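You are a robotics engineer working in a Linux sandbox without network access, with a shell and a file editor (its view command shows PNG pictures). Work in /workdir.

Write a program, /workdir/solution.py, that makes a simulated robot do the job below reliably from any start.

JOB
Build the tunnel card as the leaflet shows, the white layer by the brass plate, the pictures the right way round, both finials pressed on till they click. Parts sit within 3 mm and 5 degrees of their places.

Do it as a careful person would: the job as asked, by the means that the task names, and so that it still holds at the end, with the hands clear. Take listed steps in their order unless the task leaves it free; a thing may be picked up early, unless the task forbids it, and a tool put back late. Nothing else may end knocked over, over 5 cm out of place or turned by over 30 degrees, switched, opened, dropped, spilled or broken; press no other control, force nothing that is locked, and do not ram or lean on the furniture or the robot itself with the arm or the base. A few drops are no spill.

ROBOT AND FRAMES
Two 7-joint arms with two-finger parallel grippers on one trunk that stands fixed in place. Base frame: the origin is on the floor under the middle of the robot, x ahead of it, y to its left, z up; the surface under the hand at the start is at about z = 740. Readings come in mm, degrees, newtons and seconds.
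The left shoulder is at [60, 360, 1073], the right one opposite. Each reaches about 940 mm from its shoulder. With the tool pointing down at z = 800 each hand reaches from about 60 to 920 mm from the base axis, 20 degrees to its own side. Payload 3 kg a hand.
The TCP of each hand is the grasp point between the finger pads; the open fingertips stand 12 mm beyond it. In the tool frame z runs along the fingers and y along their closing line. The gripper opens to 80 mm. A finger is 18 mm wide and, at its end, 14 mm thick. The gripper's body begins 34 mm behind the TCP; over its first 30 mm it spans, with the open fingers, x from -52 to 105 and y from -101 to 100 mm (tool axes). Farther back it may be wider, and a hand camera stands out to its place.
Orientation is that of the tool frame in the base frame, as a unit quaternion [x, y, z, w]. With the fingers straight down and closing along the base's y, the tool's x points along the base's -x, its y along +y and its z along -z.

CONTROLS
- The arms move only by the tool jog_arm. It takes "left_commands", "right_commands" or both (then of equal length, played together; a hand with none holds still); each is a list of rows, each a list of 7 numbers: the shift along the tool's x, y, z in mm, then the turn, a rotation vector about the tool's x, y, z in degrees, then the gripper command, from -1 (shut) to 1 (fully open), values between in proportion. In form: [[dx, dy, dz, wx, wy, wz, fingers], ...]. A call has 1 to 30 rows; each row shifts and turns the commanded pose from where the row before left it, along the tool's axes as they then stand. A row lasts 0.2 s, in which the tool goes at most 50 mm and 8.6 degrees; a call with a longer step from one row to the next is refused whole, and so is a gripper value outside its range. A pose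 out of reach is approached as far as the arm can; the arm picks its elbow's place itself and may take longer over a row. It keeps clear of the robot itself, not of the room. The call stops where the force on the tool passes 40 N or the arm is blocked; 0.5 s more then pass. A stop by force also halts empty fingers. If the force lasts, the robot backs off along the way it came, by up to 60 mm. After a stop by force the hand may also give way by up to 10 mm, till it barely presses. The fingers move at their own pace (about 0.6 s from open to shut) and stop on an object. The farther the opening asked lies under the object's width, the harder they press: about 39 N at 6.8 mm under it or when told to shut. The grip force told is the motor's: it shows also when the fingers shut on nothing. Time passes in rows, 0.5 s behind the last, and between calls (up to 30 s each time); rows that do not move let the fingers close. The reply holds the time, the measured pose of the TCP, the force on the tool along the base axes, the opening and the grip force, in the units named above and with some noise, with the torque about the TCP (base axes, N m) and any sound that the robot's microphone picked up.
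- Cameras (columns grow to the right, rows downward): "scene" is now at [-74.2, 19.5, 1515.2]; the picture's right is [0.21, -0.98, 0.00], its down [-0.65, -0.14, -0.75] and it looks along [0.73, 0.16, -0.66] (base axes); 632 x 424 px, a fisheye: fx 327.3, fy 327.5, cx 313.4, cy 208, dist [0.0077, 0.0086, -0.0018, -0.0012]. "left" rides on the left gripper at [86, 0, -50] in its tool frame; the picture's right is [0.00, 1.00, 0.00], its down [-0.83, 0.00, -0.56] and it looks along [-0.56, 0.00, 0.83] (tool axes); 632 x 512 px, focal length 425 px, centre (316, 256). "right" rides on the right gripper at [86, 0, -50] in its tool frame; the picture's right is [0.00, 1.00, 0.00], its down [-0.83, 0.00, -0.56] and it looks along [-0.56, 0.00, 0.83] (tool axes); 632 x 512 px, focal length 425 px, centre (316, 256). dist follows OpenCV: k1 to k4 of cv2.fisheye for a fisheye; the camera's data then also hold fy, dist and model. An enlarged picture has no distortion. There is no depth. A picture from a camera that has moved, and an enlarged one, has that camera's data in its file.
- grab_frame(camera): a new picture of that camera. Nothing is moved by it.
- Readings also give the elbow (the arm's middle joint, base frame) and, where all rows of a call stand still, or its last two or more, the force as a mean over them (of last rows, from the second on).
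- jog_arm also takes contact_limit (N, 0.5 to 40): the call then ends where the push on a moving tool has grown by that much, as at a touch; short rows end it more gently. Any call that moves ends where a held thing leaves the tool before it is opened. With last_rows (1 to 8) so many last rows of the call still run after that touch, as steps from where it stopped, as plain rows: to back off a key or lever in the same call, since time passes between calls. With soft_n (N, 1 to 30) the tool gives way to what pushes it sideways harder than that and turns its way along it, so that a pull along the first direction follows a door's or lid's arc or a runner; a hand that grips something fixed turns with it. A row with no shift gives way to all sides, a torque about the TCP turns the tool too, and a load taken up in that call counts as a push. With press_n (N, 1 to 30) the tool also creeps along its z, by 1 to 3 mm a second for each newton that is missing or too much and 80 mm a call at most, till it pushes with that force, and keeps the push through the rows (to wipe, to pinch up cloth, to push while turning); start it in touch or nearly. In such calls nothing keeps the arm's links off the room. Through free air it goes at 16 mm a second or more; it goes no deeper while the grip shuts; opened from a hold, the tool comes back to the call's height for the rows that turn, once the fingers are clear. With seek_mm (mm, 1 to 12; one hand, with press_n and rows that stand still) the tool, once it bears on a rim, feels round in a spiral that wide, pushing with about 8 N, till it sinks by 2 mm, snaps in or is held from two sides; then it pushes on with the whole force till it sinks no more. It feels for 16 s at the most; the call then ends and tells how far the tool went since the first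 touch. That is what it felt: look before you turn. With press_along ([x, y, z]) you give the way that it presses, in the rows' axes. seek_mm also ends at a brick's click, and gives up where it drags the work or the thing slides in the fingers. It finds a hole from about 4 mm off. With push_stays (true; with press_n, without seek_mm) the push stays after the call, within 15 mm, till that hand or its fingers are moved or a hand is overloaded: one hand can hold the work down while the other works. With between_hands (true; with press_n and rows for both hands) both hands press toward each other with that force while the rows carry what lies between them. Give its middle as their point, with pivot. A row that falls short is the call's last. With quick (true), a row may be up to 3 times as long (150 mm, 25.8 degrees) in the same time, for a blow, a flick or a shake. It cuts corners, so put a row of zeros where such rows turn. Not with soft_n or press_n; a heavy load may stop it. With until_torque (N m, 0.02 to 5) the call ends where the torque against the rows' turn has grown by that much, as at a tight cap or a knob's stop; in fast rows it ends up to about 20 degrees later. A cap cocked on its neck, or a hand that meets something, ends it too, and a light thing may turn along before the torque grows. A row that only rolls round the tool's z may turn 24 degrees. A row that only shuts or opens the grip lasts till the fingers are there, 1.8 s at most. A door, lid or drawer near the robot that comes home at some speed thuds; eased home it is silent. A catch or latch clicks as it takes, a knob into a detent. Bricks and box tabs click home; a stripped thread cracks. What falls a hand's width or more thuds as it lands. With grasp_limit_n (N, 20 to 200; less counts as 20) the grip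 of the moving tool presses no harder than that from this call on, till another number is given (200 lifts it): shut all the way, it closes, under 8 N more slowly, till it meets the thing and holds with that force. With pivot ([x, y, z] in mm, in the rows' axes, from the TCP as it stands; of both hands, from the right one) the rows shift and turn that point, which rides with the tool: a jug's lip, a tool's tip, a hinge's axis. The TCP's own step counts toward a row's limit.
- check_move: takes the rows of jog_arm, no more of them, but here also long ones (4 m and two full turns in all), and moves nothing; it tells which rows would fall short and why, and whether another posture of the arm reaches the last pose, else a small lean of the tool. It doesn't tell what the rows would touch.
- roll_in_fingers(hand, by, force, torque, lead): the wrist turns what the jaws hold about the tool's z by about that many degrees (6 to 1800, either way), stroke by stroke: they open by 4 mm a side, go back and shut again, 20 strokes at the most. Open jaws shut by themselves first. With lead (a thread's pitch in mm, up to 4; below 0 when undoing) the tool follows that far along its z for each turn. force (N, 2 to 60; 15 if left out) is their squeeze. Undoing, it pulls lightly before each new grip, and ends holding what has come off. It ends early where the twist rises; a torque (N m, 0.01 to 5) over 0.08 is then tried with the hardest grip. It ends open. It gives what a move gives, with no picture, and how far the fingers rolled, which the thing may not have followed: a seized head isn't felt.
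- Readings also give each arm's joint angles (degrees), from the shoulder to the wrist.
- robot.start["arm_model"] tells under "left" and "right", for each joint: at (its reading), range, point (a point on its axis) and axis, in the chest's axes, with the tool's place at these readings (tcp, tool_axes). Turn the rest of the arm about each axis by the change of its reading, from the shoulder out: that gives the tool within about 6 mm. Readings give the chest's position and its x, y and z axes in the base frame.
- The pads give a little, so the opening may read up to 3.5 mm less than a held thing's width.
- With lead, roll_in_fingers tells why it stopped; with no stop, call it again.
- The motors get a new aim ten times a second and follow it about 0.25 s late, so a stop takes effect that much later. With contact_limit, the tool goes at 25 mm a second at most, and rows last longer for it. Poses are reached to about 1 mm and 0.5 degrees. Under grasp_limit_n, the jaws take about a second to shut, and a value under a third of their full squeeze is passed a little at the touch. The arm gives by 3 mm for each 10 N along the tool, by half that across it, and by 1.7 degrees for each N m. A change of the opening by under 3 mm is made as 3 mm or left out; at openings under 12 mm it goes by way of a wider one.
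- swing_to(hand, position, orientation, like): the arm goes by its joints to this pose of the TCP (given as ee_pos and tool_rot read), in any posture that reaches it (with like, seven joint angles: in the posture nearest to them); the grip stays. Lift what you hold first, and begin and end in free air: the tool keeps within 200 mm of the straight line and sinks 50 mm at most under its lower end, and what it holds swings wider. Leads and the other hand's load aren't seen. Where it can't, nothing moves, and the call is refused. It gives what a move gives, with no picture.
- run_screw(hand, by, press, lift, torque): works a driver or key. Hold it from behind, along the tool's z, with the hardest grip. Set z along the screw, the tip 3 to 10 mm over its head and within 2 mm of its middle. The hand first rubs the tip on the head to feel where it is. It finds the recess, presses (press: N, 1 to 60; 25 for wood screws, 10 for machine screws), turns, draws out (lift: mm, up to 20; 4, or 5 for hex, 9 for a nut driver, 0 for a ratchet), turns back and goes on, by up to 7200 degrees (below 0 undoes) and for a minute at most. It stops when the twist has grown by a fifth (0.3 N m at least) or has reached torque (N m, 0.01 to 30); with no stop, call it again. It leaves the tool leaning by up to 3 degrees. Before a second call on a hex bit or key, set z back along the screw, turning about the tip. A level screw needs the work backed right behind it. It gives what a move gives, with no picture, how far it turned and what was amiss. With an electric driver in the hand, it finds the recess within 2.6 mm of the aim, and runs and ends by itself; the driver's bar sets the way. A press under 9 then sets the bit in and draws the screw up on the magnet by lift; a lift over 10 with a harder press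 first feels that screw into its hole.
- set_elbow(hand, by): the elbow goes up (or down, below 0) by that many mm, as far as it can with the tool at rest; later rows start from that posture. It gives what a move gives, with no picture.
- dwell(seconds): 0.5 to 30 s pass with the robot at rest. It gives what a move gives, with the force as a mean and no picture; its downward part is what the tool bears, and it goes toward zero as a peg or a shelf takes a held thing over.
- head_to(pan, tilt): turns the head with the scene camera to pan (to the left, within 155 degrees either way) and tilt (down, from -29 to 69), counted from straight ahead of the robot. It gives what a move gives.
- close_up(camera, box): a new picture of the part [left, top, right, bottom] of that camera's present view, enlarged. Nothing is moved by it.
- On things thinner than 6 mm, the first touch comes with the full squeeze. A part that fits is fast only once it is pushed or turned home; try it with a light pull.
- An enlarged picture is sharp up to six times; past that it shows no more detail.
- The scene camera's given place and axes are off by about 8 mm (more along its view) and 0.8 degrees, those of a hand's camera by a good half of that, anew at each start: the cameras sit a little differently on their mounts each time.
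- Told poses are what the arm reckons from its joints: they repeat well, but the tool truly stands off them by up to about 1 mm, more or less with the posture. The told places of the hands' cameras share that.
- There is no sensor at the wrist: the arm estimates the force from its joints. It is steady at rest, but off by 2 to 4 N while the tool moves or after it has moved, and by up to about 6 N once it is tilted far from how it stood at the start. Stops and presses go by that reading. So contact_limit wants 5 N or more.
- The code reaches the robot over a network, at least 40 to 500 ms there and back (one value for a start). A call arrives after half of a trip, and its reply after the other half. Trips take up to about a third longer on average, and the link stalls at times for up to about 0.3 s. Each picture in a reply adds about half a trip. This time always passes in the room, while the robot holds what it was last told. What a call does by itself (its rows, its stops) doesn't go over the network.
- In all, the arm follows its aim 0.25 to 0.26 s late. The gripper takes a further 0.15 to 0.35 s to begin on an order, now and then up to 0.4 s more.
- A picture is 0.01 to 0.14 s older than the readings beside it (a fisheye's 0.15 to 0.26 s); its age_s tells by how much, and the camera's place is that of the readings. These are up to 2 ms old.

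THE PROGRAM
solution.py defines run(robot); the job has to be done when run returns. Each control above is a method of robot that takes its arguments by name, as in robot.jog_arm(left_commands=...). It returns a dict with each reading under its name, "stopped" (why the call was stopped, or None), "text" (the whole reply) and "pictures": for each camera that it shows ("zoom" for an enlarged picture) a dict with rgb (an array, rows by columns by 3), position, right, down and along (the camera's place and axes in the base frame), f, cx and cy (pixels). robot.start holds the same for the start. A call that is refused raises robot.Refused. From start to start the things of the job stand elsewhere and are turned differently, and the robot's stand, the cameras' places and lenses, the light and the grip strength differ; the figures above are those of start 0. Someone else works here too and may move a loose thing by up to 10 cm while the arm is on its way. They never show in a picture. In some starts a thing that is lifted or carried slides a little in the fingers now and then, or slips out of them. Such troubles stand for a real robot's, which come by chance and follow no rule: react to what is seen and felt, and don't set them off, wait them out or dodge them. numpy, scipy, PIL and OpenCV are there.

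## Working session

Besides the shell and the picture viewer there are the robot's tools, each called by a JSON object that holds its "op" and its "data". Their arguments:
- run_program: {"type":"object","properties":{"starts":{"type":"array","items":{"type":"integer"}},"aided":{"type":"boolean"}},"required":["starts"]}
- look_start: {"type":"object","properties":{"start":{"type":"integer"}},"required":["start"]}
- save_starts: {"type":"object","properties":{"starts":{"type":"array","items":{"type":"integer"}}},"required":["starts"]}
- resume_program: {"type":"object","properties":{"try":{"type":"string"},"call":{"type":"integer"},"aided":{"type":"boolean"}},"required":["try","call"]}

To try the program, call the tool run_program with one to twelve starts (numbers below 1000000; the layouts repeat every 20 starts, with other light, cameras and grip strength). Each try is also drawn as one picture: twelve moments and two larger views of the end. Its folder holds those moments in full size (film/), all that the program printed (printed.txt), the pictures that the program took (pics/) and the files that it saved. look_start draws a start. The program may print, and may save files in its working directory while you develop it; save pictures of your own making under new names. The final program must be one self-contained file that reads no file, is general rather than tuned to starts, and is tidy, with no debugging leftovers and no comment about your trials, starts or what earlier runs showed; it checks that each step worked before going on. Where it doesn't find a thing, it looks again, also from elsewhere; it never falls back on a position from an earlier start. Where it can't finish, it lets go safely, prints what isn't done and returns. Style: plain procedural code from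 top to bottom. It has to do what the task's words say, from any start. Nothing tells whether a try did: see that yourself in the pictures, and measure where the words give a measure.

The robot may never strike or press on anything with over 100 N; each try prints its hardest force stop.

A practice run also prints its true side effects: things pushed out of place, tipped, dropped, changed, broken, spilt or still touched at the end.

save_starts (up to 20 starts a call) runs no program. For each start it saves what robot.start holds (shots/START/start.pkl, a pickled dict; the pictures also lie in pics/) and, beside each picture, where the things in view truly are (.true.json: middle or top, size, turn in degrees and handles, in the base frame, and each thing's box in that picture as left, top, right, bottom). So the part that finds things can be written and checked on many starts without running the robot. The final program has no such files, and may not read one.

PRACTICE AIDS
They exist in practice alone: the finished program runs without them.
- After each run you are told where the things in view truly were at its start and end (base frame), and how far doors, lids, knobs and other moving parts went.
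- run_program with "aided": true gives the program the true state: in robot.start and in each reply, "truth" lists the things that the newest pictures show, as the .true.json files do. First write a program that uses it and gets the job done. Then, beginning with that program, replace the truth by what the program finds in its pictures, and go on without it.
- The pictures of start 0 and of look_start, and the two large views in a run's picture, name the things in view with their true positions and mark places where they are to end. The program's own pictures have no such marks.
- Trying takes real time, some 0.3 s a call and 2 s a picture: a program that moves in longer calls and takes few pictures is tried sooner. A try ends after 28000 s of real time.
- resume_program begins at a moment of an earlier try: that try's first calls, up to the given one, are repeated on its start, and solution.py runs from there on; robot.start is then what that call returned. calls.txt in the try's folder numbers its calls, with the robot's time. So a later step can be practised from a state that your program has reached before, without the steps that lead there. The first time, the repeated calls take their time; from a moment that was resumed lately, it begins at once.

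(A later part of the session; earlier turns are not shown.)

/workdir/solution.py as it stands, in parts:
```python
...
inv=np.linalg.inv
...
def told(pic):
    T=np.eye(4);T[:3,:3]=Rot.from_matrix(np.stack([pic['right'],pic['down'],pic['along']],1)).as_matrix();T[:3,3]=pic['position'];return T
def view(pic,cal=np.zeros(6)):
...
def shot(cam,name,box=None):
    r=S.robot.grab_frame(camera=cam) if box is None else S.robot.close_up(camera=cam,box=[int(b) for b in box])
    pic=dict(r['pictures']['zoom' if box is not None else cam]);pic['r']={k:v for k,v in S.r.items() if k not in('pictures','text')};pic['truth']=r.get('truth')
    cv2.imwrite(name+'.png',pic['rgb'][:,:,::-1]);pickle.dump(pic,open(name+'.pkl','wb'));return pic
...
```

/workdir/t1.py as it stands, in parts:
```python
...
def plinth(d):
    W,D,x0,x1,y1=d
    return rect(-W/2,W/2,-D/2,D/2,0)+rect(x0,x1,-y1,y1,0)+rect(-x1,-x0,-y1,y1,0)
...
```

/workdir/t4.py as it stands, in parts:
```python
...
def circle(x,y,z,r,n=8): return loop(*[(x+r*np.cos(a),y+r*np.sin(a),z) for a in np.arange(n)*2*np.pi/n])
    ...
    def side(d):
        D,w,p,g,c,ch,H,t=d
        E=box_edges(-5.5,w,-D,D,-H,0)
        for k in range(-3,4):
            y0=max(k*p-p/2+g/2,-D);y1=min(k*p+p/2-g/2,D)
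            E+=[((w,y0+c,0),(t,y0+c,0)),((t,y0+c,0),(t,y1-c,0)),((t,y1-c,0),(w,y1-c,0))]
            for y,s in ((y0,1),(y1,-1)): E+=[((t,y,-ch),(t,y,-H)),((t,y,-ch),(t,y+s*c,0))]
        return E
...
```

```bash
mkdir -p /workdir/src && cd /workdir/src && cat > a_base.py <<'E'
"""Builds the tunnel card: two sides, six layers, the top bar and two finials on the plinth.

Lengths are in mm and angles in degrees. A pose is a 4 x 4 matrix in the base frame.
Each part is found by its colour and outline, and measured by fitting its edges to pictures.
"""
import itertools
import math
import types

import cv2
import numpy as np
from numpy.linalg import inv, norm
from scipy.ndimage import gaussian_filter1d, maximum_filter1d
from scipy.optimize import least_squares
from scipy.spatial.transform import Rotation

TABLE = 740.0
CLEAR = TABLE + 145  # whatever travels stays above this height
SIGN = {'left': 1, 'right': -1}
OTHER = {'left': 'right', 'right': 'left'}
S = types.SimpleNamespace()  # all that is known of the robot and the parts


class Setback(Exception):
    """A step went wrong; the part has to be looked for and taken anew."""


# ---------------------------------------------------------------- poses

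def frame(place=(0, 0, 0), turn=(0, 0, 0)):
    pose = np.eye(4)
    pose[:3, :3] = Rotation.from_rotvec(turn, degrees=True).as_matrix()
    pose[:3, 3] = place
    return pose


def twist(six):
    return frame(six[:3], six[3:])


def untwist(pose):
    return np.r_[pose[:3, 3], Rotation.from_matrix(pose[:3, :3]).as_rotvec(degrees=True)]


def apply(pose, points):
    return np.asarray(points, float) @ pose[:3, :3].T + pose[:3, 3]


def raised(pose, by):
    return frame((0, 0, by)) @ pose


def down(place, yaw=0, pitch=0):
    """A tool pose with the fingers down; a positive pitch lowers the camera's side."""
    return frame(place, (0, 0, yaw)) @ frame(turn=(0, 180 - pitch, 0))


def heading(vector):
    return math.degrees(math.atan2(vector[1], vector[0]))


def tilt(pose):
    return math.degrees(math.acos(np.clip(pose[2, 2], -1, 1)))


def wrap(angle):
    return (angle + 180) % 360 - 180


# ---------------------------------------------------------------- shapes
# A shape has straight edges, boxes (x0, x1, y0, y1, z0, z1) that fill it, and round posts
# (x, y, outline of (radius, z) from the top down). Each part's origin is the middle of its top.

def shape(edges, boxes, posts=()):
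    return {'edges': np.array(edges, float).reshape(-1, 2, 3), 'boxes': np.array(boxes, float), 'posts': list(posts)}


def loop(points):
    return [(points[i - 1], points[i]) for i in range(len(points))]


def rectangle(x0, x1, y0, y1, z):
    return loop([(x0, y0, z), (x1, y0, z), (x1, y1, z), (x0, y1, z)])


def box_edges(x0, x1, y0, y1, z0, z1):
    uprights = [((x, y, z0), (x, y, z1)) for x in (x0, x1) for y in (y0, y1)]
    return rectangle(x0, x1, y0, y1, z0) + rectangle(x0, x1, y0, y1, z1) + uprights


def prism(near, far):
    return loop(near) + loop(far) + list(zip(near, far))


def plinth_shape():
    body = (-73, 73, -52, 52, -18, 0)
    slots = rectangle(56.7, 66.7, -30.3, 30.3, 0) + rectangle(-66.7, -56.7, -30.3, 30.3, 0)
    return shape(box_edges(*body) + slots, [body])


def side_shape():
    """The grooves open toward +x."""
    wall, tenon = (-5.5, 0.6, -46, 46, -88, 0), (-4.7, 4.7, -30, 30, -97.5, -88)
    edges, boxes = box_edges(*wall) + box_edges(*tenon), [wall, tenon]
    for rib in range(-42, 43, 14):
        y0, y1 = max(rib - 5.3, -46), min(rib + 5.3, 46)
        t0, t1 = max(rib - 3.1, -46), min(rib + 3.1, 46)
        boxes.append((0.6, 5.5, y0, y1, -88, -3.7))
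        edges += [((5.5, t0, 0), (5.5, t1, 0)), ((5.5, y0, -88), (5.5, y1, -88))]
        for y, t in ((y0, t0), (y1, t1)):
            edges += [((0.6, t, 0), (5.5, t, 0)), ((5.5, t, 0), (5.5, y, -3.7)), ((5.5, y, -3.7), (5.5, y, -88))]
    pin = (-2.5, 0, [(1.5, 14), (2.5, 12), (2.5, 0)])
    return shape(edges, boxes + [(-4.2, -0.8, -1.7, 1.7, 0, 12)], [pin])


def layer_shape(skyline):
    """Seen from the front (-y), x runs to the right; the skyline is the window's lower rim."""
    rims = [[(-60, 0), (-60, -81), (-57, -84), (57, -84), (60, -81), (60, 0)]]
    boxes = [(-60, 60, -1.5, 1.5, -81, 0)]
    if skyline:
        rims.append([(50, -13), (-50, -13)] + skyline)
        boxes = [(-60, 60, -1.5, 1.5, -13, 0), (-60, -50, -1.5, 1.5, -81, 0), (50, 60, -1.5, 1.5, -81, 0)]
        boxes += [(a[0], b[0], -1.5, 1.5, -81, min(a[1], b[1])) for a, b in zip(skyline, skyline[1:])]
    edges = []
    for rim in rims:
        edges += prism([(x, -1.5, z) for x, z in rim], [(x, 1.5, z) for x, z in rim])
    return shape(edges, boxes + [(-57, 57, -1.5, 1.5, -84, -81)])


def bar_shape():
    half = [(-73, -44.3), (-55, -44.3), (-55, -10.8), (55, -10.8), (55, -44.3), (73, -44.3)]
    rim = half + [(-x, -y) for x, y in half]
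    edges = prism([(x, y, 0) for x, y in rim], [(x, y, -6) for x, y in rim])
    for x, z in itertools.product((-64, 64), (0, -6)):
        edges += loop([(x + 3.6 * math.cos(a), 3.6 * math.sin(a), z) for a in np.arange(10) * math.pi / 5])
    return shape(edges, [(-73, 73, -10.8, 10.8, -6, 0), (-73, -55, -44.3, 44.3, -6, 0), (55, 73, -44.3, 44.3, -6, 0)])


def hand_boxes(width):
    """The fingers, the gripper's body and the camera, in the tool frame."""
    w = width / 2
    return np.array([(-10.5, 10.5, w, w + 14, -8, 13), (-10.5, 10.5, -w - 14, -w, -8, 13),
                     (-12, 12, w, w + 26, -34, -8), (-12, 12, -w - 26, -w, -34, -8),
                     (-24, 24, -102, 102, -110, -34), (-52, -24, -16, 16, -75, -34), (60, 100, -22, 22, -90, -46)])


def corners(boxes):
    return np.array([c for b in boxes for c in itertools.product(b[0:2], b[2:4], b[4:6])])


SKYLINES = {  # in the order of building, from the back groove to the front one
    'yellow layer': [],
    'purple layer': [(-50, -49), (8, -49), (18, -40), (28, -38), (31, -19), (35, -15), (39, -19), (42, -38), (50, -37)],
    'red layer': [(-50, -58), (-42, -58), (-40, -48), (-22, -17), (-8, -47), (-6, -58), (50, -58)],
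    'blue layer': [(-50, -63), (-36, -56), (-31, -64), (-12, -57), (-7, -65), (14, -55), (19, -64), (40, -54), (50, -62)],
    'green layer': [(-50, -53), (-44, -68), (-39, -59), (-33, -70), (20, -72), (32, -68), (37, -57), (42, -67), (50, -46)],
    'white layer': [(-50, -74), (50, -74)],
}
FINIAL = shape([], [(-5.5, 5.5, -5.5, 5.5, -13, -1)], [(0, 0, [(6.5, 0), (8, -3.5), (8, -13.5)])])
SHAPES = {'plinth': plinth_shape(), 'first side': side_shape(), 'second side': side_shape(),
          **{name: layer_shape(skyline) for name, skyline in SKYLINES.items()},
          'top bar': bar_shape(), 'first finial': FINIAL, 'second finial': FINIAL}
# Where each part belongs, in the plinth's frame; the brass plate is on the plinth's -y face.
PLACES = {'plinth': frame(), 'first side': frame((-61.6, 0, 88)), 'second side': frame((61.6, 0, 88), (0, 0, 180)),
          **{name: frame((0, 35 - 14 * i, 84)) for i, name in enumerate(SKYLINES)},
          'top bar': frame((0, 0, 94)), 'first finial': frame((-64, 0, 107.5)), 'second finial': frame((64, 0, 107.5))}


def kind(name):
    return name.split()[-1]


E
cat > b_arm.py <<'E'
# ---------------------------------------------------------------- the arms

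def tool(hand):
    pose = frame(S.reply[hand + '_ee_pos'])
    pose[:3, :3] = Rotation.from_quat(S.reply[hand + '_tool_rot']).as_matrix()
    return pose


def width(hand):
    return S.reply[hand + '_width']


def shoulder(hand):
    return np.add(S.robot.start['chest position'], S.robot.start['arm_model'][hand]['point'][0])


def arm_state(hand, pose):
    """The reach that the arm has to spare at this tool pose, and the angle of its last joint."""
    x, y, z = apply(inv(pose), shoulder(hand))
    spare = 719 - math.hypot(math.hypot(x, y) - 88, z + 207)
    return spare, wrap(SIGN[hand] * heading((x, y)) + 45) - 45


def strain(hand, pose):
    """0 for an easy tool pose; it grows toward the end of the arm's reach and of the wrist's range."""
    spare, roll = arm_state(hand, pose)
    return max(0, 30 - spare) ** 2 / 60 + 100 * (spare < 3) + max(0, abs(roll + 45) - 150) / 5


def jog(hand, rows, **options):
    """Plays the rows; returns why they stopped short, or None."""
    for i in range(0, len(rows), 30):
        commands = [[*map(float, row), S.grip[hand]] for row in rows[i:i + 30]]
        S.reply = S.robot.jog_arm(**{hand + '_commands': commands}, **options)
        if S.reply['stopped']:
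            return S.reply['stopped']
    return None


def follow(hand, poses, step=40, **options):
    """Moves the tool through the poses in straight lines."""
    rows, now = [], tool(hand)
    for pose in poses:
        d = untwist(inv(now) @ pose)
        n = math.ceil(max(norm(d[:3]) / step, norm(d[3:]) / 8))
        rows += [np.r_[Rotation.from_rotvec(-d[3:] * i / n, degrees=True).apply(d[:3]), d[3:]] / n for i in range(n)]
        now = pose
    return jog(hand, rows + [np.zeros(6)], **options)


def move(hand, poses, step=40, **options):
    """Like follow, for a way that ought to be free."""
    why = follow(hand, poses, step, **options)
    if why:
        raise Setback(f'the {hand} arm stopped: {why}')


def fingers(hand, opening):
    S.grip[hand] = opening / 40 - 1
    jog(hand, np.zeros((4, 6)))


def above_all(hand, pose):
    """The pose, raised till the hand and its load clear everything on the table."""
    points = corners(hand_boxes(width(hand)))
    if S.held[hand]:
        points = np.vstack([points, apply(S.hold[hand], corners(SHAPES[S.held[hand]]['boxes']))])
    return raised(pose, max(0, CLEAR - apply(pose, points)[:, 2].min()))


def travel(hand, goal):
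    """Goes up, across and down to the goal, turning the way round that the wrist allows."""
    if not S.parked[OTHER[hand]] and not S.together:
        park(OTHER[hand])
    S.parked[hand] = False
    cross_over(hand, goal)


def cross_over(hand, goal):
    start = tool(hand)
    turn = Rotation.from_matrix(goal[:3, :3] @ start[:3, :3].T)
    spin = wrap(2 * heading(turn.as_quat()[[3, 2]]))
    lean = (Rotation.from_euler('z', -spin, degrees=True) * turn).as_rotvec(degrees=True)
    if abs(spin) > 25:
        wanted = SIGN[hand] * (arm_state(hand, goal)[1] - S.reply[hand + '_joint angles'][6])
        spin += 360 * round((wanted - spin) / 360)
    shift = goal[:3, 3] - start[:3, 3]
    n = math.ceil(max(norm(shift) / 36, math.hypot(spin, norm(lean)) / 7.5, 1))
    poses = []
    for s in np.linspace(0, 1, n + 1):
        pose = frame(turn=(0, 0, spin * s)) @ frame(turn=lean * s) @ start
        pose[:3, 3] = start[:3, 3] + shift * s
        poses.append(above_all(hand, pose))
    move(hand, poses + [goal])


def park(hand):
    """Takes the hand out to its own side and gives the arm its plain posture back."""
    home = down((520, SIGN[hand] * 500, TABLE + 300))
    cross_over(hand, home)
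    if abs(S.reply[hand + '_joint angles'][2]) > 25:
        S.reply = S.robot.swing_to(hand=hand, position=home[:3, 3].tolist(), orientation=[0, 1, 0, 0],
                                   like=[-17, -5, 0, 130, 0, 55, -17])
    S.parked[hand] = True


def clash(pose, opening, solids):
    """How much of the hand would, at this tool pose, lie within 3 mm of the solids or under the table."""
    axes = [[np.linspace(b[i], b[i + 1], 2 + int((b[i + 1] - b[i]) / 8)) for i in (0, 2, 4)] for b in hand_boxes(opening)]
    points = apply(pose, np.vstack([np.stack(np.meshgrid(*a), -1).reshape(-1, 3) for a in axes]))
    points = points[points[:, 2] < CLEAR]
    hit = points[:, 2] < TABLE
    for place, boxes in solids:
        p = apply(inv(place), points)[:, None]
        hit |= ((p > boxes[:, 0::2] - 3) & (p < boxes[:, 1::2] + 3)).all(2).any(1)
    return int(hit.sum())


E
cat > c_see.py <<'E'
# ---------------------------------------------------------------- pictures and edge fits

MOUNT = frame((86, 0, -50), (0, -34.2, 0)) @ frame(turn=(0, 0, 90))  # a hand's camera in the tool frame


def eye_pose(target, distance, yaw, elevation):
    """The tool pose whose camera faces the target, looking along that yaw and so steeply down."""
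    pose = down((0, 0, 0), yaw, 55.8 - elevation)
    eye = pose @ MOUNT
    pose[:3, 3] = target - distance * eye[:3, 2] - eye[:3, 3]
    return pose


def aim_camera(hand, target, distance, yaw, elevation):
    """Goes to that viewpoint, or to the nearest one that suits the arm; yaw counts from the arm's direction."""
    outward = heading(np.subtract(target, shoulder(hand)))
    options = [(eye_pose(target, distance + far, outward + yaw * (1 - back), elevation - low), back * 4 + low / 8 + far / 30)
               for back in (0, 0.3, 0.6) for low in (0, 10, 20) for far in (0, 40, 80)]
    travel(hand, min(options, key=lambda o: strain(hand, o[0]) + o[1] + above_all(hand, o[0])[2, 3] - o[0][2, 3])[0])


def picture(hand, points=None):
    """A view from the hand's camera, enlarged on the points if there are any."""
    if points is None:
        shot = S.robot.grab_frame(camera=hand)['pictures'][hand]
    else:
        whole = {'eye': tool(hand) @ MOUNT @ S.mount_error[hand], 'f': 425, 'centre': np.array([316, 256])}
        uv = np.clip(pixels(whole, points), 0, (632, 512))
        half = whole['centre'] * np.clip(((np.ptp(uv, axis=0) * 1.1 + 24) / (632, 512)).max(), 1 / 6, 1)
        middle = np.clip((uv.min(0) + uv.max(0)) / 2, half, (632, 512) - half)
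        box = np.rint(np.r_[middle - half, middle + half]).astype(int).tolist()
        shot = S.robot.close_up(camera=hand, box=box)['pictures']['zoom']
    told = frame(shot['position'])
    told[:3, :3] = Rotation.from_matrix(np.column_stack([shot['right'], shot['down'], shot['along']])).as_matrix()
    return {'hand': hand, 'told': told, 'eye': told @ S.mount_error[hand], 'f': shot['f'],
            'centre': np.array([shot['cx'], shot['cy']]), 'fingers': (tool(hand), hand_boxes(width(hand))[:5]),
            'image': cv2.GaussianBlur(shot['rgb'].astype(np.float32), (0, 0), 0.7)}


def pixels(view, points):
    d = apply(inv(view['eye']), points)
    return view['centre'] + view['f'] * d[..., :2] / np.maximum(d[..., 2:], 1)


def sample(image, uv):
    """The image's values at these pixel places; uv has three axes."""
    uv = (uv - 0.5).astype(np.float32)
    return cv2.remap(image, uv[..., 0], uv[..., 1], cv2.INTER_LINEAR, borderMode=cv2.BORDER_REPLICATE)


def solids(skip=()):
    """The poses and boxes of all parts whose place is known."""
    return [(pose, SHAPES[name]['boxes']) for name, pose in S.pose.items() if name not in skip]


def in_sight(view, points, blockers):
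    """Which of the points lie in the picture with nothing in front of them."""
    uv = pixels(view, points)
    seen = ((uv > 3) & (uv < np.array(view['image'].shape[1::-1]) - 3)).all(1)
    for pose, boxes in [*blockers, view['fingers']]:
        eye = apply(inv(pose), view['eye'][:3, 3])
        rays = apply(inv(pose), points[seen])[:, None] - eye + 1e-9
        t0, t1 = (boxes[:, 0::2] + 0.05 - eye) / rays, (boxes[:, 1::2] - 0.05 - eye) / rays
        enter, leave = np.minimum(t0, t1).max(2), np.maximum(t0, t1).min(2)
        seen[seen] = ~((enter < leave) & (enter < 1) & (leave > 0)).any(1)
    return seen


def post_edges(post, eye):
    """The outline and the rims of a round post, as they show from the eye."""
    x, y, outline = post
    facing = math.atan2(eye[1] - y, eye[0] - x)
    angles = facing + np.linspace(-0.5, 1.5, 17) * math.pi
    rings = [np.column_stack([x + r * np.cos(angles), y + r * np.sin(angles), np.full(17, z)]) for r, z in outline]
    edges = [(a[i], b[i]) for a, b in zip(rings, rings[1:]) for i in (0, 8)]
    for ring, whole in ((rings[0], eye[2] > outline[0][1]), (rings[-1], eye[2] < outline[-1][1])):
        edges += list(zip(ring[:16 if whole else 8], ring[1:]))
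    return np.array(edges)


def visible_pieces(view, poses, blockers):
    """The parts' edges that show in the view, cut into short pieces (base frame)."""
    edges = []
    for name, pose in poses.items():
        eye = apply(inv(pose), view['eye'][:3, 3])
        edges += [apply(pose, e) for e in (SHAPES[name]['edges'], *(post_edges(p, eye) for p in SHAPES[name]['posts']))]
    edges = np.vstack(edges)
    uv, length = pixels(view, edges), norm(edges[:, 1] - edges[:, 0], axis=1)
    counts = np.ceil(np.minimum(norm(uv[:, 1] - uv[:, 0], axis=1) / 28, length / 1.5)).astype(int)
    which = np.repeat(np.arange(len(edges)), counts)
    number = np.arange(len(which)) - np.repeat(np.cumsum(counts) - counts, counts)
    along = (number[:, None] + (0.1, 0.9)) / counts[which, None]
    pieces = edges[which, :1] + (edges[which, 1:] - edges[which, :1]) * along[..., None]
    uv = pixels(view, pieces)
    own = [(pose, SHAPES[name]['boxes']) for name, pose in poses.items()]
    seen = in_sight(view, pieces.reshape(-1, 3), own + blockers).reshape(-1, 2).all(1)
    return pieces[seen & (norm(uv[:, 1] - uv[:, 0], axis=1) > 2.5)]


def edge_profiles(view, pieces, offsets):
    """For each piece: its middle and normal in the picture, and how strong an edge is at each offset across it."""
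    ends = pixels(view, pieces)
    run = ends[:, 1] - ends[:, 0]
    normals = run[:, ::-1] * (-1, 1) / (norm(run, axis=1, keepdims=True) + 1e-9)
    across = normals[:, None] * np.pad(offsets, 2, 'reflect', reflect_type='odd')[:, None]
    colours = sum(sample(view['image'], (ends[:, 0] + run * t)[:, None] + across) for t in np.linspace(0, 1, 7)) / 7
    contrast = norm(colours[:, 4:] - colours[:, :-4], axis=2) / ((colours[:, 4:] + colours[:, :-4]).mean(2) / 2 + 25)
    return ends.mean(1), normals, contrast


def nearest_edges(view, pieces, reach):
    """For each piece: the nearest edge point in the picture, the normal, and a weight that is 0 if there is none."""
    offsets = np.arange(-reach, reach + 0.1, 0.5)
    middles, normals, c = edge_profiles(view, pieces, offsets)
    peak = (c[:, 1:-1] >= c[:, :-2]) & (c[:, 1:-1] > c[:, 2:]) & (c[:, 1:-1] > 0.035)
    weights = peak * c[:, 1:-1] / (c[:, 1:-1] + 0.15)
    i, k = np.arange(len(c)), (weights * np.exp(-2 * (offsets[1:-1] / reach) ** 2)).argmax(1)
    left, top, right = c[i, k], c[i, k + 1], c[i, k + 2]
    offset = offsets[k + 1] + np.clip(0.25 * (left - right) / np.minimum(left - 2 * top + right, -1e-6), -0.5, 0.5)
    return middles + normals * offset[:, None], normals, weights[i, k]


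def best_offsets(slopes, strength, offsets):
    """Random search, ever finer, for the six numbers that lay most pieces on edges."""
    rng, best, step = np.random.default_rng(0), np.zeros((1, 6)), 1.3
    pitch = offsets[1] - offsets[0]
    spread = norm(slopes, axis=1).mean() / pitch
    while True:
        size = max(1, int(step * spread / 4))
        blurred = gaussian_filter1d(maximum_filter1d(strength, size, axis=1), size / 2, axis=1)
        tries = np.vstack([best, best[rng.integers(len(best), size=3000)] + step * rng.normal(size=(3000, 6))])
        k = np.clip(np.rint((tries @ slopes.T - offsets[0]) / pitch).astype(int), 0, len(offsets) - 1)
        score = blurred[np.arange(len(slopes)), k].mean(1) - 0.002 * (tries ** 2).sum(1)
        best = tries[np.argsort(-score)[:40]]
        if step * spread < 1.2:
            return best[0]
        step *= 0.6


def fit(view, poses, sigma, about):
    """Moves the parts together till their edges match the view.

    sigma tells how far they may be off along and round the axes of the frame `about`.
    Returns the motion and the share of their edges that the picture then bears out.
    """
    blockers, sigma = solids(skip=poses), np.array(sigma, float)

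    def motion(x):
        return about @ twist(x * sigma) @ inv(about)

    def pieces_at(x):
        return visible_pieces(view, {name: motion(x) @ pose for name, pose in poses.items()}, blockers)

    def slopes_at(x, points, normals):
        moved = [pixels(view, apply(motion(x + 0.01 * d) @ inv(motion(x)), points)) for d in np.eye(6)]
        return ((np.array(moved) - pixels(view, points)) * normals).sum(2).T / 0.01

    x = np.zeros(6)
    pieces = pieces_at(x)
    if len(pieces) < 8:
        return np.eye(4), 0.0
    slopes = slopes_at(x, pieces.mean(1), edge_profiles(view, pieces, np.arange(3.0))[1])
    offsets = np.arange(-120, 121) * max(0.5, norm(slopes, axis=1).mean() / 40)
    contrast = edge_profiles(view, pieces, offsets)[2]
    x = best_offsets(slopes, contrast / (contrast + 0.15), offsets)
    for reach in (8, 5, 3, 3):
        pieces = pieces_at(x)
        if len(pieces) < 8:
            return np.eye(4), 0.0
        points, normals, weights = nearest_edges(view, pieces, reach)
        slopes = slopes_at(x, pieces.mean(1), normals)
        gaps = ((points - pixels(view, pieces).mean(1)) * normals).sum(1)
        for _ in range(4):
            trust = weights / (1 + (4 * gaps / reach) ** 2) * min(1, 40 / len(gaps))
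            change = np.linalg.solve(slopes.T * trust @ slopes + np.eye(6), slopes.T * trust @ gaps - x)
            x, gaps = x + change, gaps - slopes @ change
    return motion(x), float(np.mean((weights > 0) & (np.abs(gaps) < 1.5)))


def outline(names):
    return np.vstack([apply(S.pose[name], corners(SHAPES[name]['boxes'])) for name in names])


def measure(view, names, sigma, about=None):
    """Corrects the poses of these parts by the view; tells whether it shows them there."""
    poses = {name: S.pose[name] for name in names}
    motion, share = fit(view, poses, sigma, poses[names[0]] if about is None else about)
    if share < 0.45:
        return False
    S.pose.update({name: motion @ pose for name, pose in poses.items()})
    return True


E
cat > e_job.py <<'E'
# ---------------------------------------------------------------- the plinth and the cameras

def calibrate(hand):
    """Finds how the hand's camera really sits, from views of the plinth from several sides."""
    sightings = []
    for yaw, elevation in ((-80, 50), (-25, 42), (25, 68), (80, 50)):
        aim_camera(hand, S.pose['plinth'][:3, 3], 260, yaw, elevation)
        view = picture(hand, outline(['plinth']) * 1.15 - 0.15 * S.pose['plinth'][:3, 3])
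        motion, share = fit(view, {'plinth': S.pose['plinth']}, (7, 7, 4, 0.5, 0.5, 3), S.pose['plinth'])
        if share < 0.45:
            raise Setback('the plinth is not where it was')
        seen = motion @ S.pose['plinth']
        pieces = visible_pieces(view, {'plinth': seen}, solids(skip=['plinth']))
        sightings.append((view, apply(inv(seen), pieces.mean(1)), *nearest_edges(view, pieces, 3)))

    def plinth_at(x):
        return frame((*seen[:2, 3] + x[:2], TABLE + 20), (0, 0, heading(seen[:2, 0]) + x[2]))

    def residuals(x):
        """x: the plinth's place, the mount's error, and a small error of the arm in each view."""
        out = [x[3:9] / (5, 5, 5, 0.6, 0.6, 0.6)]
        for (view, model, points, normals, weights), wobble in zip(sightings, x[9:].reshape(-1, 6)):
            uv = pixels({**view, 'eye': view['told'] @ twist(x[3:9] + wobble)}, apply(plinth_at(x), model))
            out += [((uv - points) * normals).sum(1) * np.sqrt(weights) / 0.5, wobble / (0.3, 0.3, 0.3, 0.06, 0.06, 0.06)]
        return np.concatenate(out)

    x = least_squares(residuals, np.zeros(9 + 6 * len(sightings))).x
    x = least_squares(residuals, x, loss='soft_l1').x
    print('calib', hand, x[:9].round(2), x[9:].reshape(-1, 6).round(2))
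    if np.abs(x[9:].reshape(-1, 6)[:, :3]).max() > 1.5:
        raise Setback('the views of the plinth disagree')
    S.mount_error[hand], S.pose['plinth'] = twist(x[3:9]), plinth_at(x)
    return [{**view, 'eye': view['told'] @ S.mount_error[hand]} for view, *_ in sightings]


def face_the_plate(views):
    """Turns the plinth's frame so that the brass plate is on its -y face."""
    evidence = []
    for view, y in itertools.product(views, (-52, 52)):
        eye = apply(inv(S.pose['plinth']), view['eye'][:3, 3])
        spots = apply(S.pose['plinth'], [(x, y, -9) for x in (-12, -4, 4, 12, -45, -35, 35, 45)])
        if eye[1] / y > 1.8 and in_sight(view, spots, solids()).all():
            red = sample(view['image'], pixels(view, spots)[None])[0, :, 0]
            shines = np.median(red[:4]) / np.median(red[4:])
            print('plate', y, round(shines, 2))
            evidence.append(np.clip(shines - 1.4, -0.4, 0.8) * np.sign(y))
    if abs(sum(evidence)) < 0.25:
        raise Setback('the brass plate was not made out')
    if sum(evidence) > 0:
        S.pose['plinth'] = S.pose['plinth'] @ frame(turn=(0, 0, 180))


# ---------------------------------------------------------------- taking and placing

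#            opening, width when held, how far the part goes in, last stretch moved by feel
HANDLING = {'side': (30, 11, 11), 'layer': (18, 3, 84), 'bar': (40, 21.6, 14), 'finial': (28, 16, 8)}


def grips(name):
    """The ways to hold the part: the tool's pose in the part's frame, and a cost."""
    if kind(name) == 'side':
        return [(down((0, 0, -6), yaw, pitch), abs(pitch) / 5) for yaw in (90, -90) for pitch in (0, 10, -10, 20, -20, 30, -30)]
    if kind(name) == 'layer':
        return [(down((0, 0, -3 + abs(pitch) / 6), yaw, pitch), abs(pitch) / 4) for yaw in (0, 180) for pitch in (0, 15, -15)]
    if kind(name) == 'bar':
        return [(down((x, 0, 4), yaw, pitch), abs(x) / 10 + abs(pitch) / 4)
                for yaw in (0, 180) for x in (0, 20, -20) for pitch in (0, 15, -15)]
    return [(down((0, 0, 1.5), yaw), 0) for yaw in range(0, 360, 15)]


def goals(name):
    """The poses that are right for the part on the card."""
    turns = {'bar': (0, 180), 'finial': range(0, 360, 30)}.get(kind(name), (0,))
    return [S.pose['plinth'] @ PLACES[name] @ frame(turn=(0, 0, turn)) for turn in turns]


def best_goal(hand, name, grip):
    """The goal that is easiest to reach with this grip, and its cost."""
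    def cost(goal):
        at = goal @ grip
        return max(strain(hand, at), strain(hand, raised(at, 110))) + max(0, at[0, 0]) * max(0, at[0, 3] - 700) / 30
    goal = min(goals(name), key=cost)
    return goal, cost(goal)


def plan(name):
    """Chooses the hand and the grip that suit both the part's present place and its goal."""
    opening, others, options = HANDLING[kind(name)][0], solids(skip=[name]), []
    leans = (0, 3, -3, 5, -5, 7, -7) if kind(name) == 'layer' else (0,)
    for hand, (grip, cost), lean in itertools.product(SIGN, grips(name), leans):
        at = leaning(name, lean) @ grip
        cost += abs(lean) * 1.5 + 3 * S.parked[hand] + max(0, at[0, 0]) * max(0, at[0, 3] - 700) / 30
        cost += max(strain(hand, at), strain(hand, frame(-30 * at[:3, 2]) @ at)) + best_goal(hand, name, grip)[1]
        options.append((cost, hand, grip, lean))
    options.sort(key=lambda option: option[0])
    cost, hand, grip, lean = min(options[:30], key=lambda o: o[0] + 20 * clash(leaning(name, o[3]) @ o[2], opening, others))
    print('plan', name, round(cost, 1), hand, untwist(grip).round(), lean)
    return hand, grip, lean


def leaning(name, lean):
    """The part's pose; for a layer, as it stands once the jaws have given it this lean about its foot."""
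    pose = S.pose[name]
    if kind(name) != 'layer':
        return pose
    return frame(apply(pose, (0, 0, -84)), (0, 0, heading(pose[:2, 0]))) @ frame(turn=(lean, 0, 0)) @ frame((0, 0, 84))


def inspect(hand, name):
    """Measures a loose part closely from two sides."""
    rough = {'layer': (5, 5, 1, 2, 0.3, 3), 'finial': (5, 5, 5, 0, 0, 0)}.get(kind(name), (5, 5, 1, 0.3, 0.3, 3))
    for yaw, sigma in ((-25, rough), (25, np.multiply(rough, 0.4))):
        points = outline([name])
        middle = (points.min(0) + points.max(0)) / 2
        aim_camera(hand, middle, 250, yaw, 56)
        if not measure(picture(hand, points), [name], sigma):
            raise Setback(f'the {name} is not where it was')


def check_hold(hand, view=None):
    """Measures how the part sits in the fingers."""
    name = S.held[hand]
    S.pose[name] = tool(hand) @ S.hold[hand]
    if abs(width(hand) - HANDLING[kind(name)][1] + 1) > 2.2:
        raise Setback(f'the {name} is not in the fingers')
    view = view or picture(hand, outline([name]))
    if not measure(view, [name], (2, 0.5, 2, 0.5, 2, 0.5), tool(hand)):
        raise Setback(f'the {name} does not sit in the fingers as it should')
    S.hold[hand] = inv(tool(hand)) @ S.pose[name]


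def take(hand, name, grip, lean):
    fingers(hand, HANDLING[kind(name)][0])
    travel(hand, leaning(name, lean) @ frame((0, 0, 40)) @ grip)
    sigma = (1.5, 1.5, 1.5, 0, 0, 0) if kind(name) == 'finial' else (1.5, 1.5, 0.7, 0.7, 0.3, 0.7)
    if not measure(picture(hand, outline([name])), [name], sigma):
        raise Setback(f'the {name} is not where it was')
    part = leaning(name, lean)
    move(hand, [part @ frame((0, 0, 22)) @ grip])
    move(hand, [part @ grip], 5, contact_limit=8)
    fingers(hand, 0)
    S.held[hand], S.hold[hand] = name, inv(grip)
    move(hand, [frame(25 * part[:3, 2]) @ tool(hand)], 8)
    check_hold(hand)


def check_card(view):
    if not measure(view, S.built, (2, 2, 0.4, 0.1, 0.1, 1.5)):
        raise Setback('the card is not where it was')


def lower(hand, goal, height, step, limit):
    """Lowers the held part by feel till it is so far above its goal; returns how far above that it stopped."""
    aim = raised(goal, height) @ inv(S.hold[hand])
    follow(hand, [aim], step, contact_limit=limit)
    return tool(hand)[2, 3] - aim[2, 3]


def put(hand, name):
    opening, held, depth = HANDLING[kind(name)]
    goal = best_goal(hand, name, inv(S.hold[hand]))[0]
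    on_card = inv(S.pose['plinth']) @ goal
    travel(hand, raised(goal, depth + 25) @ inv(S.hold[hand]))
    S.pose[name] = tool(hand) @ S.hold[hand]
    view = picture(hand, outline(S.built + [name]))
    check_hold(hand, view)
    check_card(view)
    goal = S.pose['plinth'] @ on_card
    for height in (depth + 12, depth + 4):
        move(hand, [raised(goal, height) @ inv(S.hold[hand])], 6)
        print('  hover', untwist(inv(raised(goal, height)) @ tool(hand) @ S.hold[hand]).round(2))
    if kind(name) == 'layer':
        tips = apply(inv(goal) @ raised(goal, 0) @ inv(S.hold[hand]), corners(hand_boxes(opening)[:2]))[:, 2].min()
        short = lower(hand, goal, 1.5 - tips, 4, 8)
    elif kind(name) == 'finial':
        short = lower(hand, goal, -1, 2, 8)
        print('  short', short, S.reply['text'])
        jog(hand, np.zeros((12, 6)), press_n=25, press_along=(-tool(hand)[2, :3]).tolist())
        print('  pressed', untwist(inv(goal) @ tool(hand) @ S.hold[hand]).round(2), S.reply['text'])
        short = 0
    else:
        short = lower(hand, goal, -1, 2, 6) - 1
    print('  short', round(short, 1), S.reply['stopped'], S.reply[hand + '_contact_force'])
    if short > 2:
        raise Setback(f'the {name} did not go in')
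    fingers(hand, held + 10)
    S.held[hand] = None
    S.pose[name] = goal
    move(hand, [raised(tool(hand), 70)], 20)
    view = picture(hand, outline(S.built + [name]))
    check_card(view)
    goal = S.pose[name] = S.pose['plinth'] @ on_card
    if not measure(view, [name], (0.7, 0.7, 3, 0.5, 0.5, 0.5)):
        raise Setback(f'the {name} is not seen in its place')
    print('  placed', name, untwist(inv(goal) @ S.pose[name]).round(2))
    S.pose[name] = goal
    S.built.append(name)


def run(robot):
    S.robot, S.reply = robot, robot.start
    S.grip = {hand: 1.0 for hand in SIGN}
    S.parked = {hand: False for hand in SIGN}
    S.held = {hand: None for hand in SIGN}
    S.mount_error = {hand: np.eye(4) for hand in SIGN}
    S.hold, S.pose, S.built, S.together = {}, {}, ['plinth'], False
    survey()
    face_the_plate(calibrate('left') + calibrate('right'))
    for name in list(PLACES)[1:]:
        hand = plan(name)[0]
        inspect(hand, name)
        hand, grip, lean = plan(name)
        take(hand, name, grip, lean)
        put(hand, name)
    for hand in SIGN:
        park(hand)
E
cat > d_find.py <<'E'
def survey():
    for hand in SIGN:
        for x in (560, 720):
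            travel(hand, eye_pose((x, SIGN[hand] * 170 - 20, TABLE + 30), 450, 0, 60))
            picture(hand)
    from_truth()


E
cat > z_dev.py <<'E'


# ======== development hooks
import pickle, time, traceback
np.set_printoptions(precision=2, suppress=True, linewidth=200)
D = types.SimpleNamespace(n=0, truth={}, last=[], t0=time.time())
class Spy:
    def __init__(s, r): s.r = r; s.start = r.start; s.Refused = r.Refused; s.note(r.start)
    def note(s, out):
        if out.get('truth') is not None:
            D.last = out['truth'] if isinstance(out['truth'], list) else out['truth'].get('things', [])
            for t in D.last: D.truth[(t['name'], round(t['centre'][0] / 12), round(t['centre'][1] / 12))] = t
        for line in out.get('text', '').split('\n'):
            if 'sound' in line.lower() or 'heard' in line.lower() or 'click' in line.lower(): print('    [heard]', line)
        if out.get('stopped'): print('    [stopped]', out['stopped'], 't', out.get('t'))
    def __getattr__(s, k):
        f = getattr(s.r, k)
        def g(**kw):
            out = f(**kw); s.note(out); D.calls = getattr(D, 'calls', 0) + 1; return out
        return g
def truth_pose(t):
    n = t['name']; up = 10 if 'plinth' in n else 42.3 if 'side' in n else 42 if 'layer' in n else 3.5 if 'bar' in n else 6.3
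    return frame(np.add(t['centre'], (0, 0, up)), (0, 0, t['yaw']))
def mine(t):
    n = t['name']
    return 'plinth' if 'plinth' in n else 'side' if 'grooved' in n else 'finial' if 'finial' in n else 'top bar' if n == 'top bar' else n.split()[0] + ' layer' if n.endswith(' layer') else None
def from_truth():
    rng = np.random.default_rng(1)
    for t in D.truth.values():
        n = mine(t)
        if n in ('side', 'finial'): n = ('second ' if 'first ' + n in S.pose else 'first ') + n
        if n: S.pose[n] = truth_pose(t) @ frame((*rng.normal(size=2) * 2, 0), (0, 0, rng.normal()))
    print('truth', {n: untwist(p).round().tolist() for n, p in S.pose.items()})
_picture, _fit, _run = picture, fit, run
def picture(hand, points=None):
    v = _picture(hand, points); D.n += 1; v['n'] = D.n; v['truth'] = list(D.last)
    pickle.dump({**v, 'image': np.clip(v['image'] + .5, 0, 255).astype(np.uint8), 'poses': dict(S.pose), 'alltruth': list(D.truth.values())}, open(f'v{D.n:03d}.pkl', 'wb'))
    return v
def fit(view, poses, sigma, about):
    t0 = time.time(); motion, share = _fit(view, poses, sigma, about); dt = time.time() - t0
    new = {n: motion @ p for n, p in poses.items()}; first = list(poses)[0]
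    im = view.setdefault('drawn', np.clip(view['image'], 0, 255).astype(np.uint8)[:, :, ::-1].copy())
    pieces = visible_pieces(view, new, solids(skip=poses))
    if len(pieces):
        pts, nn, w = nearest_edges(view, pieces, 3); uv = pixels(view, pieces).mean(1); ok = (w > 0) & (abs(((pts - uv) * nn).sum(1)) < 1.5)
        for p, o in zip(uv, ok): cv2.circle(im, (int(p[0]), int(p[1])), 2, (0, 255, 0) if o else (255, 0, 255), -1)
    cv2.imwrite(f"o{view['n']:03d}.jpg", im)
    near = [truth_pose(t) for t in view['truth'] if mine(t) and mine(t) in first]
    err = min((new[first][:3, 3] - T[:3, 3] for T in near), key=norm).round(1) if near else ''
    print(f"    v{view['n']} c{getattr(D, 'calls', 0)} {first}{'+' * (len(poses) - 1)} share {share:.2f}/{len(pieces)} d", untwist(inv(about) @ motion @ about), 'vs truth', err, f'{dt:.1f}s')
    return motion, share
def run(robot):
    try: _run(Spy(robot))
    except Exception: traceback.print_exc(file=__import__('sys').stdout)
    print('end t', S.reply['t'], 'real', round(time.time() - D.t0), 'calls', D.calls)
E
cat > /workdir/mk.sh <<'E'
#!/bin/bash
cd /workdir; if [ "$1" = final ]; then cat src/[a-y]_*.py > solution.py; else cat src/[a-y]_*.py src/z_dev.py $1 > solution.py; fi; python -m py_compile solution.py && wc -l solution.py
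E
chmod +x /workdir/mk.sh; cd /workdir; ./mk.sh; python -c "
import solution as s, numpy as np
print(s.MOUNT.round(3))"
```

```text
762 solution.py
[[  0.    -0.83  -0.56  86.  ]
 [  1.     0.     0.     0.  ]
 [  0.    -0.56   0.83 -50.  ]
 [  0.     0.     0.     1.  ]]
```

{"op": "run_program", "data": {"starts": [0], "aided": true}}

```text
start 0: the program ran to its end; ended at 382 s after 179 calls; force stops 0; side effects: tc window is still touched; picture: runs/009_start0/film.png
truly, at the start (base frame, mm): tunnel card plinth middle [680.0, 22.0, 750.0], turned -28.0 degrees; yellow sky layer middle [668.0, 206.0, 791.0], turned -88.0 degrees; purple cliff layer middle [794.0, 212.0, 791.0], turned -88.0 degrees; red boat layer middle [584.0, 203.0, 791.0], turned -88.0 degrees; blue wave layer middle [710.0, 208.0, 791.0], turned -88.0 degrees; green dune layer middle [628.0, 205.0, 791.0], turned -88.0 degrees; white window layer middle [750.0, 210.0, 791.0], turned -88.0 degrees; grooved side middle [821.0, -132.0, 806.0], turned -81.0 degrees; grooved side middle [833.0, -211.0, 806.0], turned -81.0 degrees; top bar middle [683.0, -194.0, 760.0], turned -81.0 degrees; blue finial middle [736.0, -162.0, 756.0], turned -81.0 degrees; blue finial middle [766.0, -191.0, 756.0], turned 79.0 degrees; number five card middle [658.0, -353.0, 762.0], turned -90.0 degrees; frame rest middle [760.0, -182.0, 750.0], turned -81.0 degrees; number eight card middle [744.0, -353.0, 762.0], turned -90.0 degrees; layer stand middle [689.0, 207.0, 751.0], turned -88.0 degrees
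truly, at the end (base frame, mm): tunnel card plinth middle [679.0, 22.0, 750.0], turned -27.0 degrees; yellow sky layer middle [696.0, 54.0, 802.0], turned -27.0 degrees; purple cliff layer middle [690.0, 41.0, 802.0], turned -27.0 degrees; red boat layer middle [683.0, 29.0, 802.0], turned -27.0 degrees; blue wave layer middle [676.0, 17.0, 802.0], turned -28.0 degrees; green dune layer middle [670.0, 4.0, 802.0], turned -27.0 degrees; white window layer middle [749.0, 209.0, 791.0], turned -88.0 degrees; grooved side middle [625.0, 51.0, 805.0], turned -27.0 degrees; grooved side middle [734.0, -5.0, 805.0], turned 153.0 degrees; top bar middle [683.0, -194.0, 760.0], turned -81.0 degrees; blue finial middle [736.0, -162.0, 756.0], turned -81.0 degrees; blue finial middle [766.0, -191.0, 756.0], turned 79.0 degrees; layer stand middle [690.0, 207.0, 751.0], turned -88.0 degrees; number nine card middle [658.0, -465.0, 762.0], turned -90.0 degrees; number five card middle [658.0, -353.0, 762.0], turned -90.0 degrees; number three card middle [744.0, -465.0, 762.0], turned -90.0 degrees
layer 0.0 left [  0.   0.  -3.   0. 180.   0.] 0
    v49 c152 green layer share 0.69/134 d [-1.88 -0.63 -0.3  -0.69  0.07 -0.7 ] vs truth [ 0.4  0.7 -0.3] 0.1s
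    v50 c154 green layer share 0.73/146 d [-0.05  0.23 -0.06 -0.34 -0.01  0.02] vs truth [ 0.7  0.7 -0.4] 0.1s
plan green layer 0.0 left [  0.   0.  -3.   0. 180.   0.] 0
    v51 c157 green layer share 0.87/82 d [ 0.2  -0.15  0.07  0.65  0.05 -0.09] vs truth [ 0.5  0.5 -0.3] 0.0s
    v52 c162 green layer share 0.76/67 d [-1.5   0.74  0.    0.03  0.17  0.57] vs truth [ 0.5 -0.3  0.4] 0.0s
    v53 c164 green layer share 0.79/63 d [ 0.01  0.2   0.12  0.08  0.08 -0.01] vs truth [0.8 1.2 0.5] 0.0s
    v53 c164 plinth++++++ share 0.92/339 d [ 0.09  0.02 -0.01 -0.01  0.01 -0.03] vs truth [1.1 1.5 0.1] 0.1s
  hover [ 0.05 -0.82 -0.61  0.05  0.39  0.1 ]
  hover [-0.37  0.56  0.3  -0.14 -0.25  0.1 ]
  short 0.2 None [0.2, -1.0, 0.7]
    v54 c170 plinth++++++ share 0.93/421 d [-0.1   0.16  0.05 -0.    0.01  0.04] vs truth [1.1 1.7 0.1] 0.2s
    v54 c170 green layer share 0.90/51 d [-0.12  0.11  0.81 -0.01 -0.1   0.12] vs truth [0.6 1.1 0.9] 0.0s
  placed green layer [-0.12  0.11  0.81 -0.01 -0.1   0.12]
plan white layer 0.0 left [  0.   0.  -3.   0. 180.   0.] 0
    v55 c172 white layer share 0.86/120 d [ 2.29 -3.76 -0.27  4.73  0.05 -0.99] vs truth [-3.2  0.1 -0.3] 0.0s
    v56 c174 white layer share 0.85/130 d [-0.11 -0.02 -0.01 -0.1  -0.    0.09] vs truth [-3.3  0.2 -0.3] 0.1s
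plan white layer 0.0 left [  0.   0.  -3.   0. 180.   0.] 0
    v57 c177 white layer share 0.91/94 d [ 0.37  0.17  0.04  0.71  0.02 -0.05] vs truth [-3.1 -0.1 -0.2] 0.0s
    [stopped] stopped in row 4 (left hand): the force on the tool changed by as much as was asked; the commanded pose now lies on the row's line, as far along as the tool got t 381.6
Traceback (most recent call last):
  File "solution.py", line 760, in run
    try: _run(Spy(robot))
         ~~~~^^^^^^^^^^^^
  File "solution.py", line 704, in run
    take(hand, name, grip, lean)
    ~~~~^^^^^^^^^^^^^^^^^^^^^^^^
  File "solution.py", line 631, in take
    move(hand, [part @ grip], 5, contact_limit=8)
    ~~~~^^^^^^^^^^^^^^^^^^^^^^^^^^^^^^^^^^^^^^^^^
  File "solution.py", line 227, in move
    raise Setback(f'the {hand} arm stopped: {why}')
<run_path>.Setback: the left arm stopped: stopped in row 4 (left hand): the force on the tool changed by as much as was asked; the commanded pose now lies on the row's line, as far along as the tool got
end t 381.6 real 428 calls 179
```

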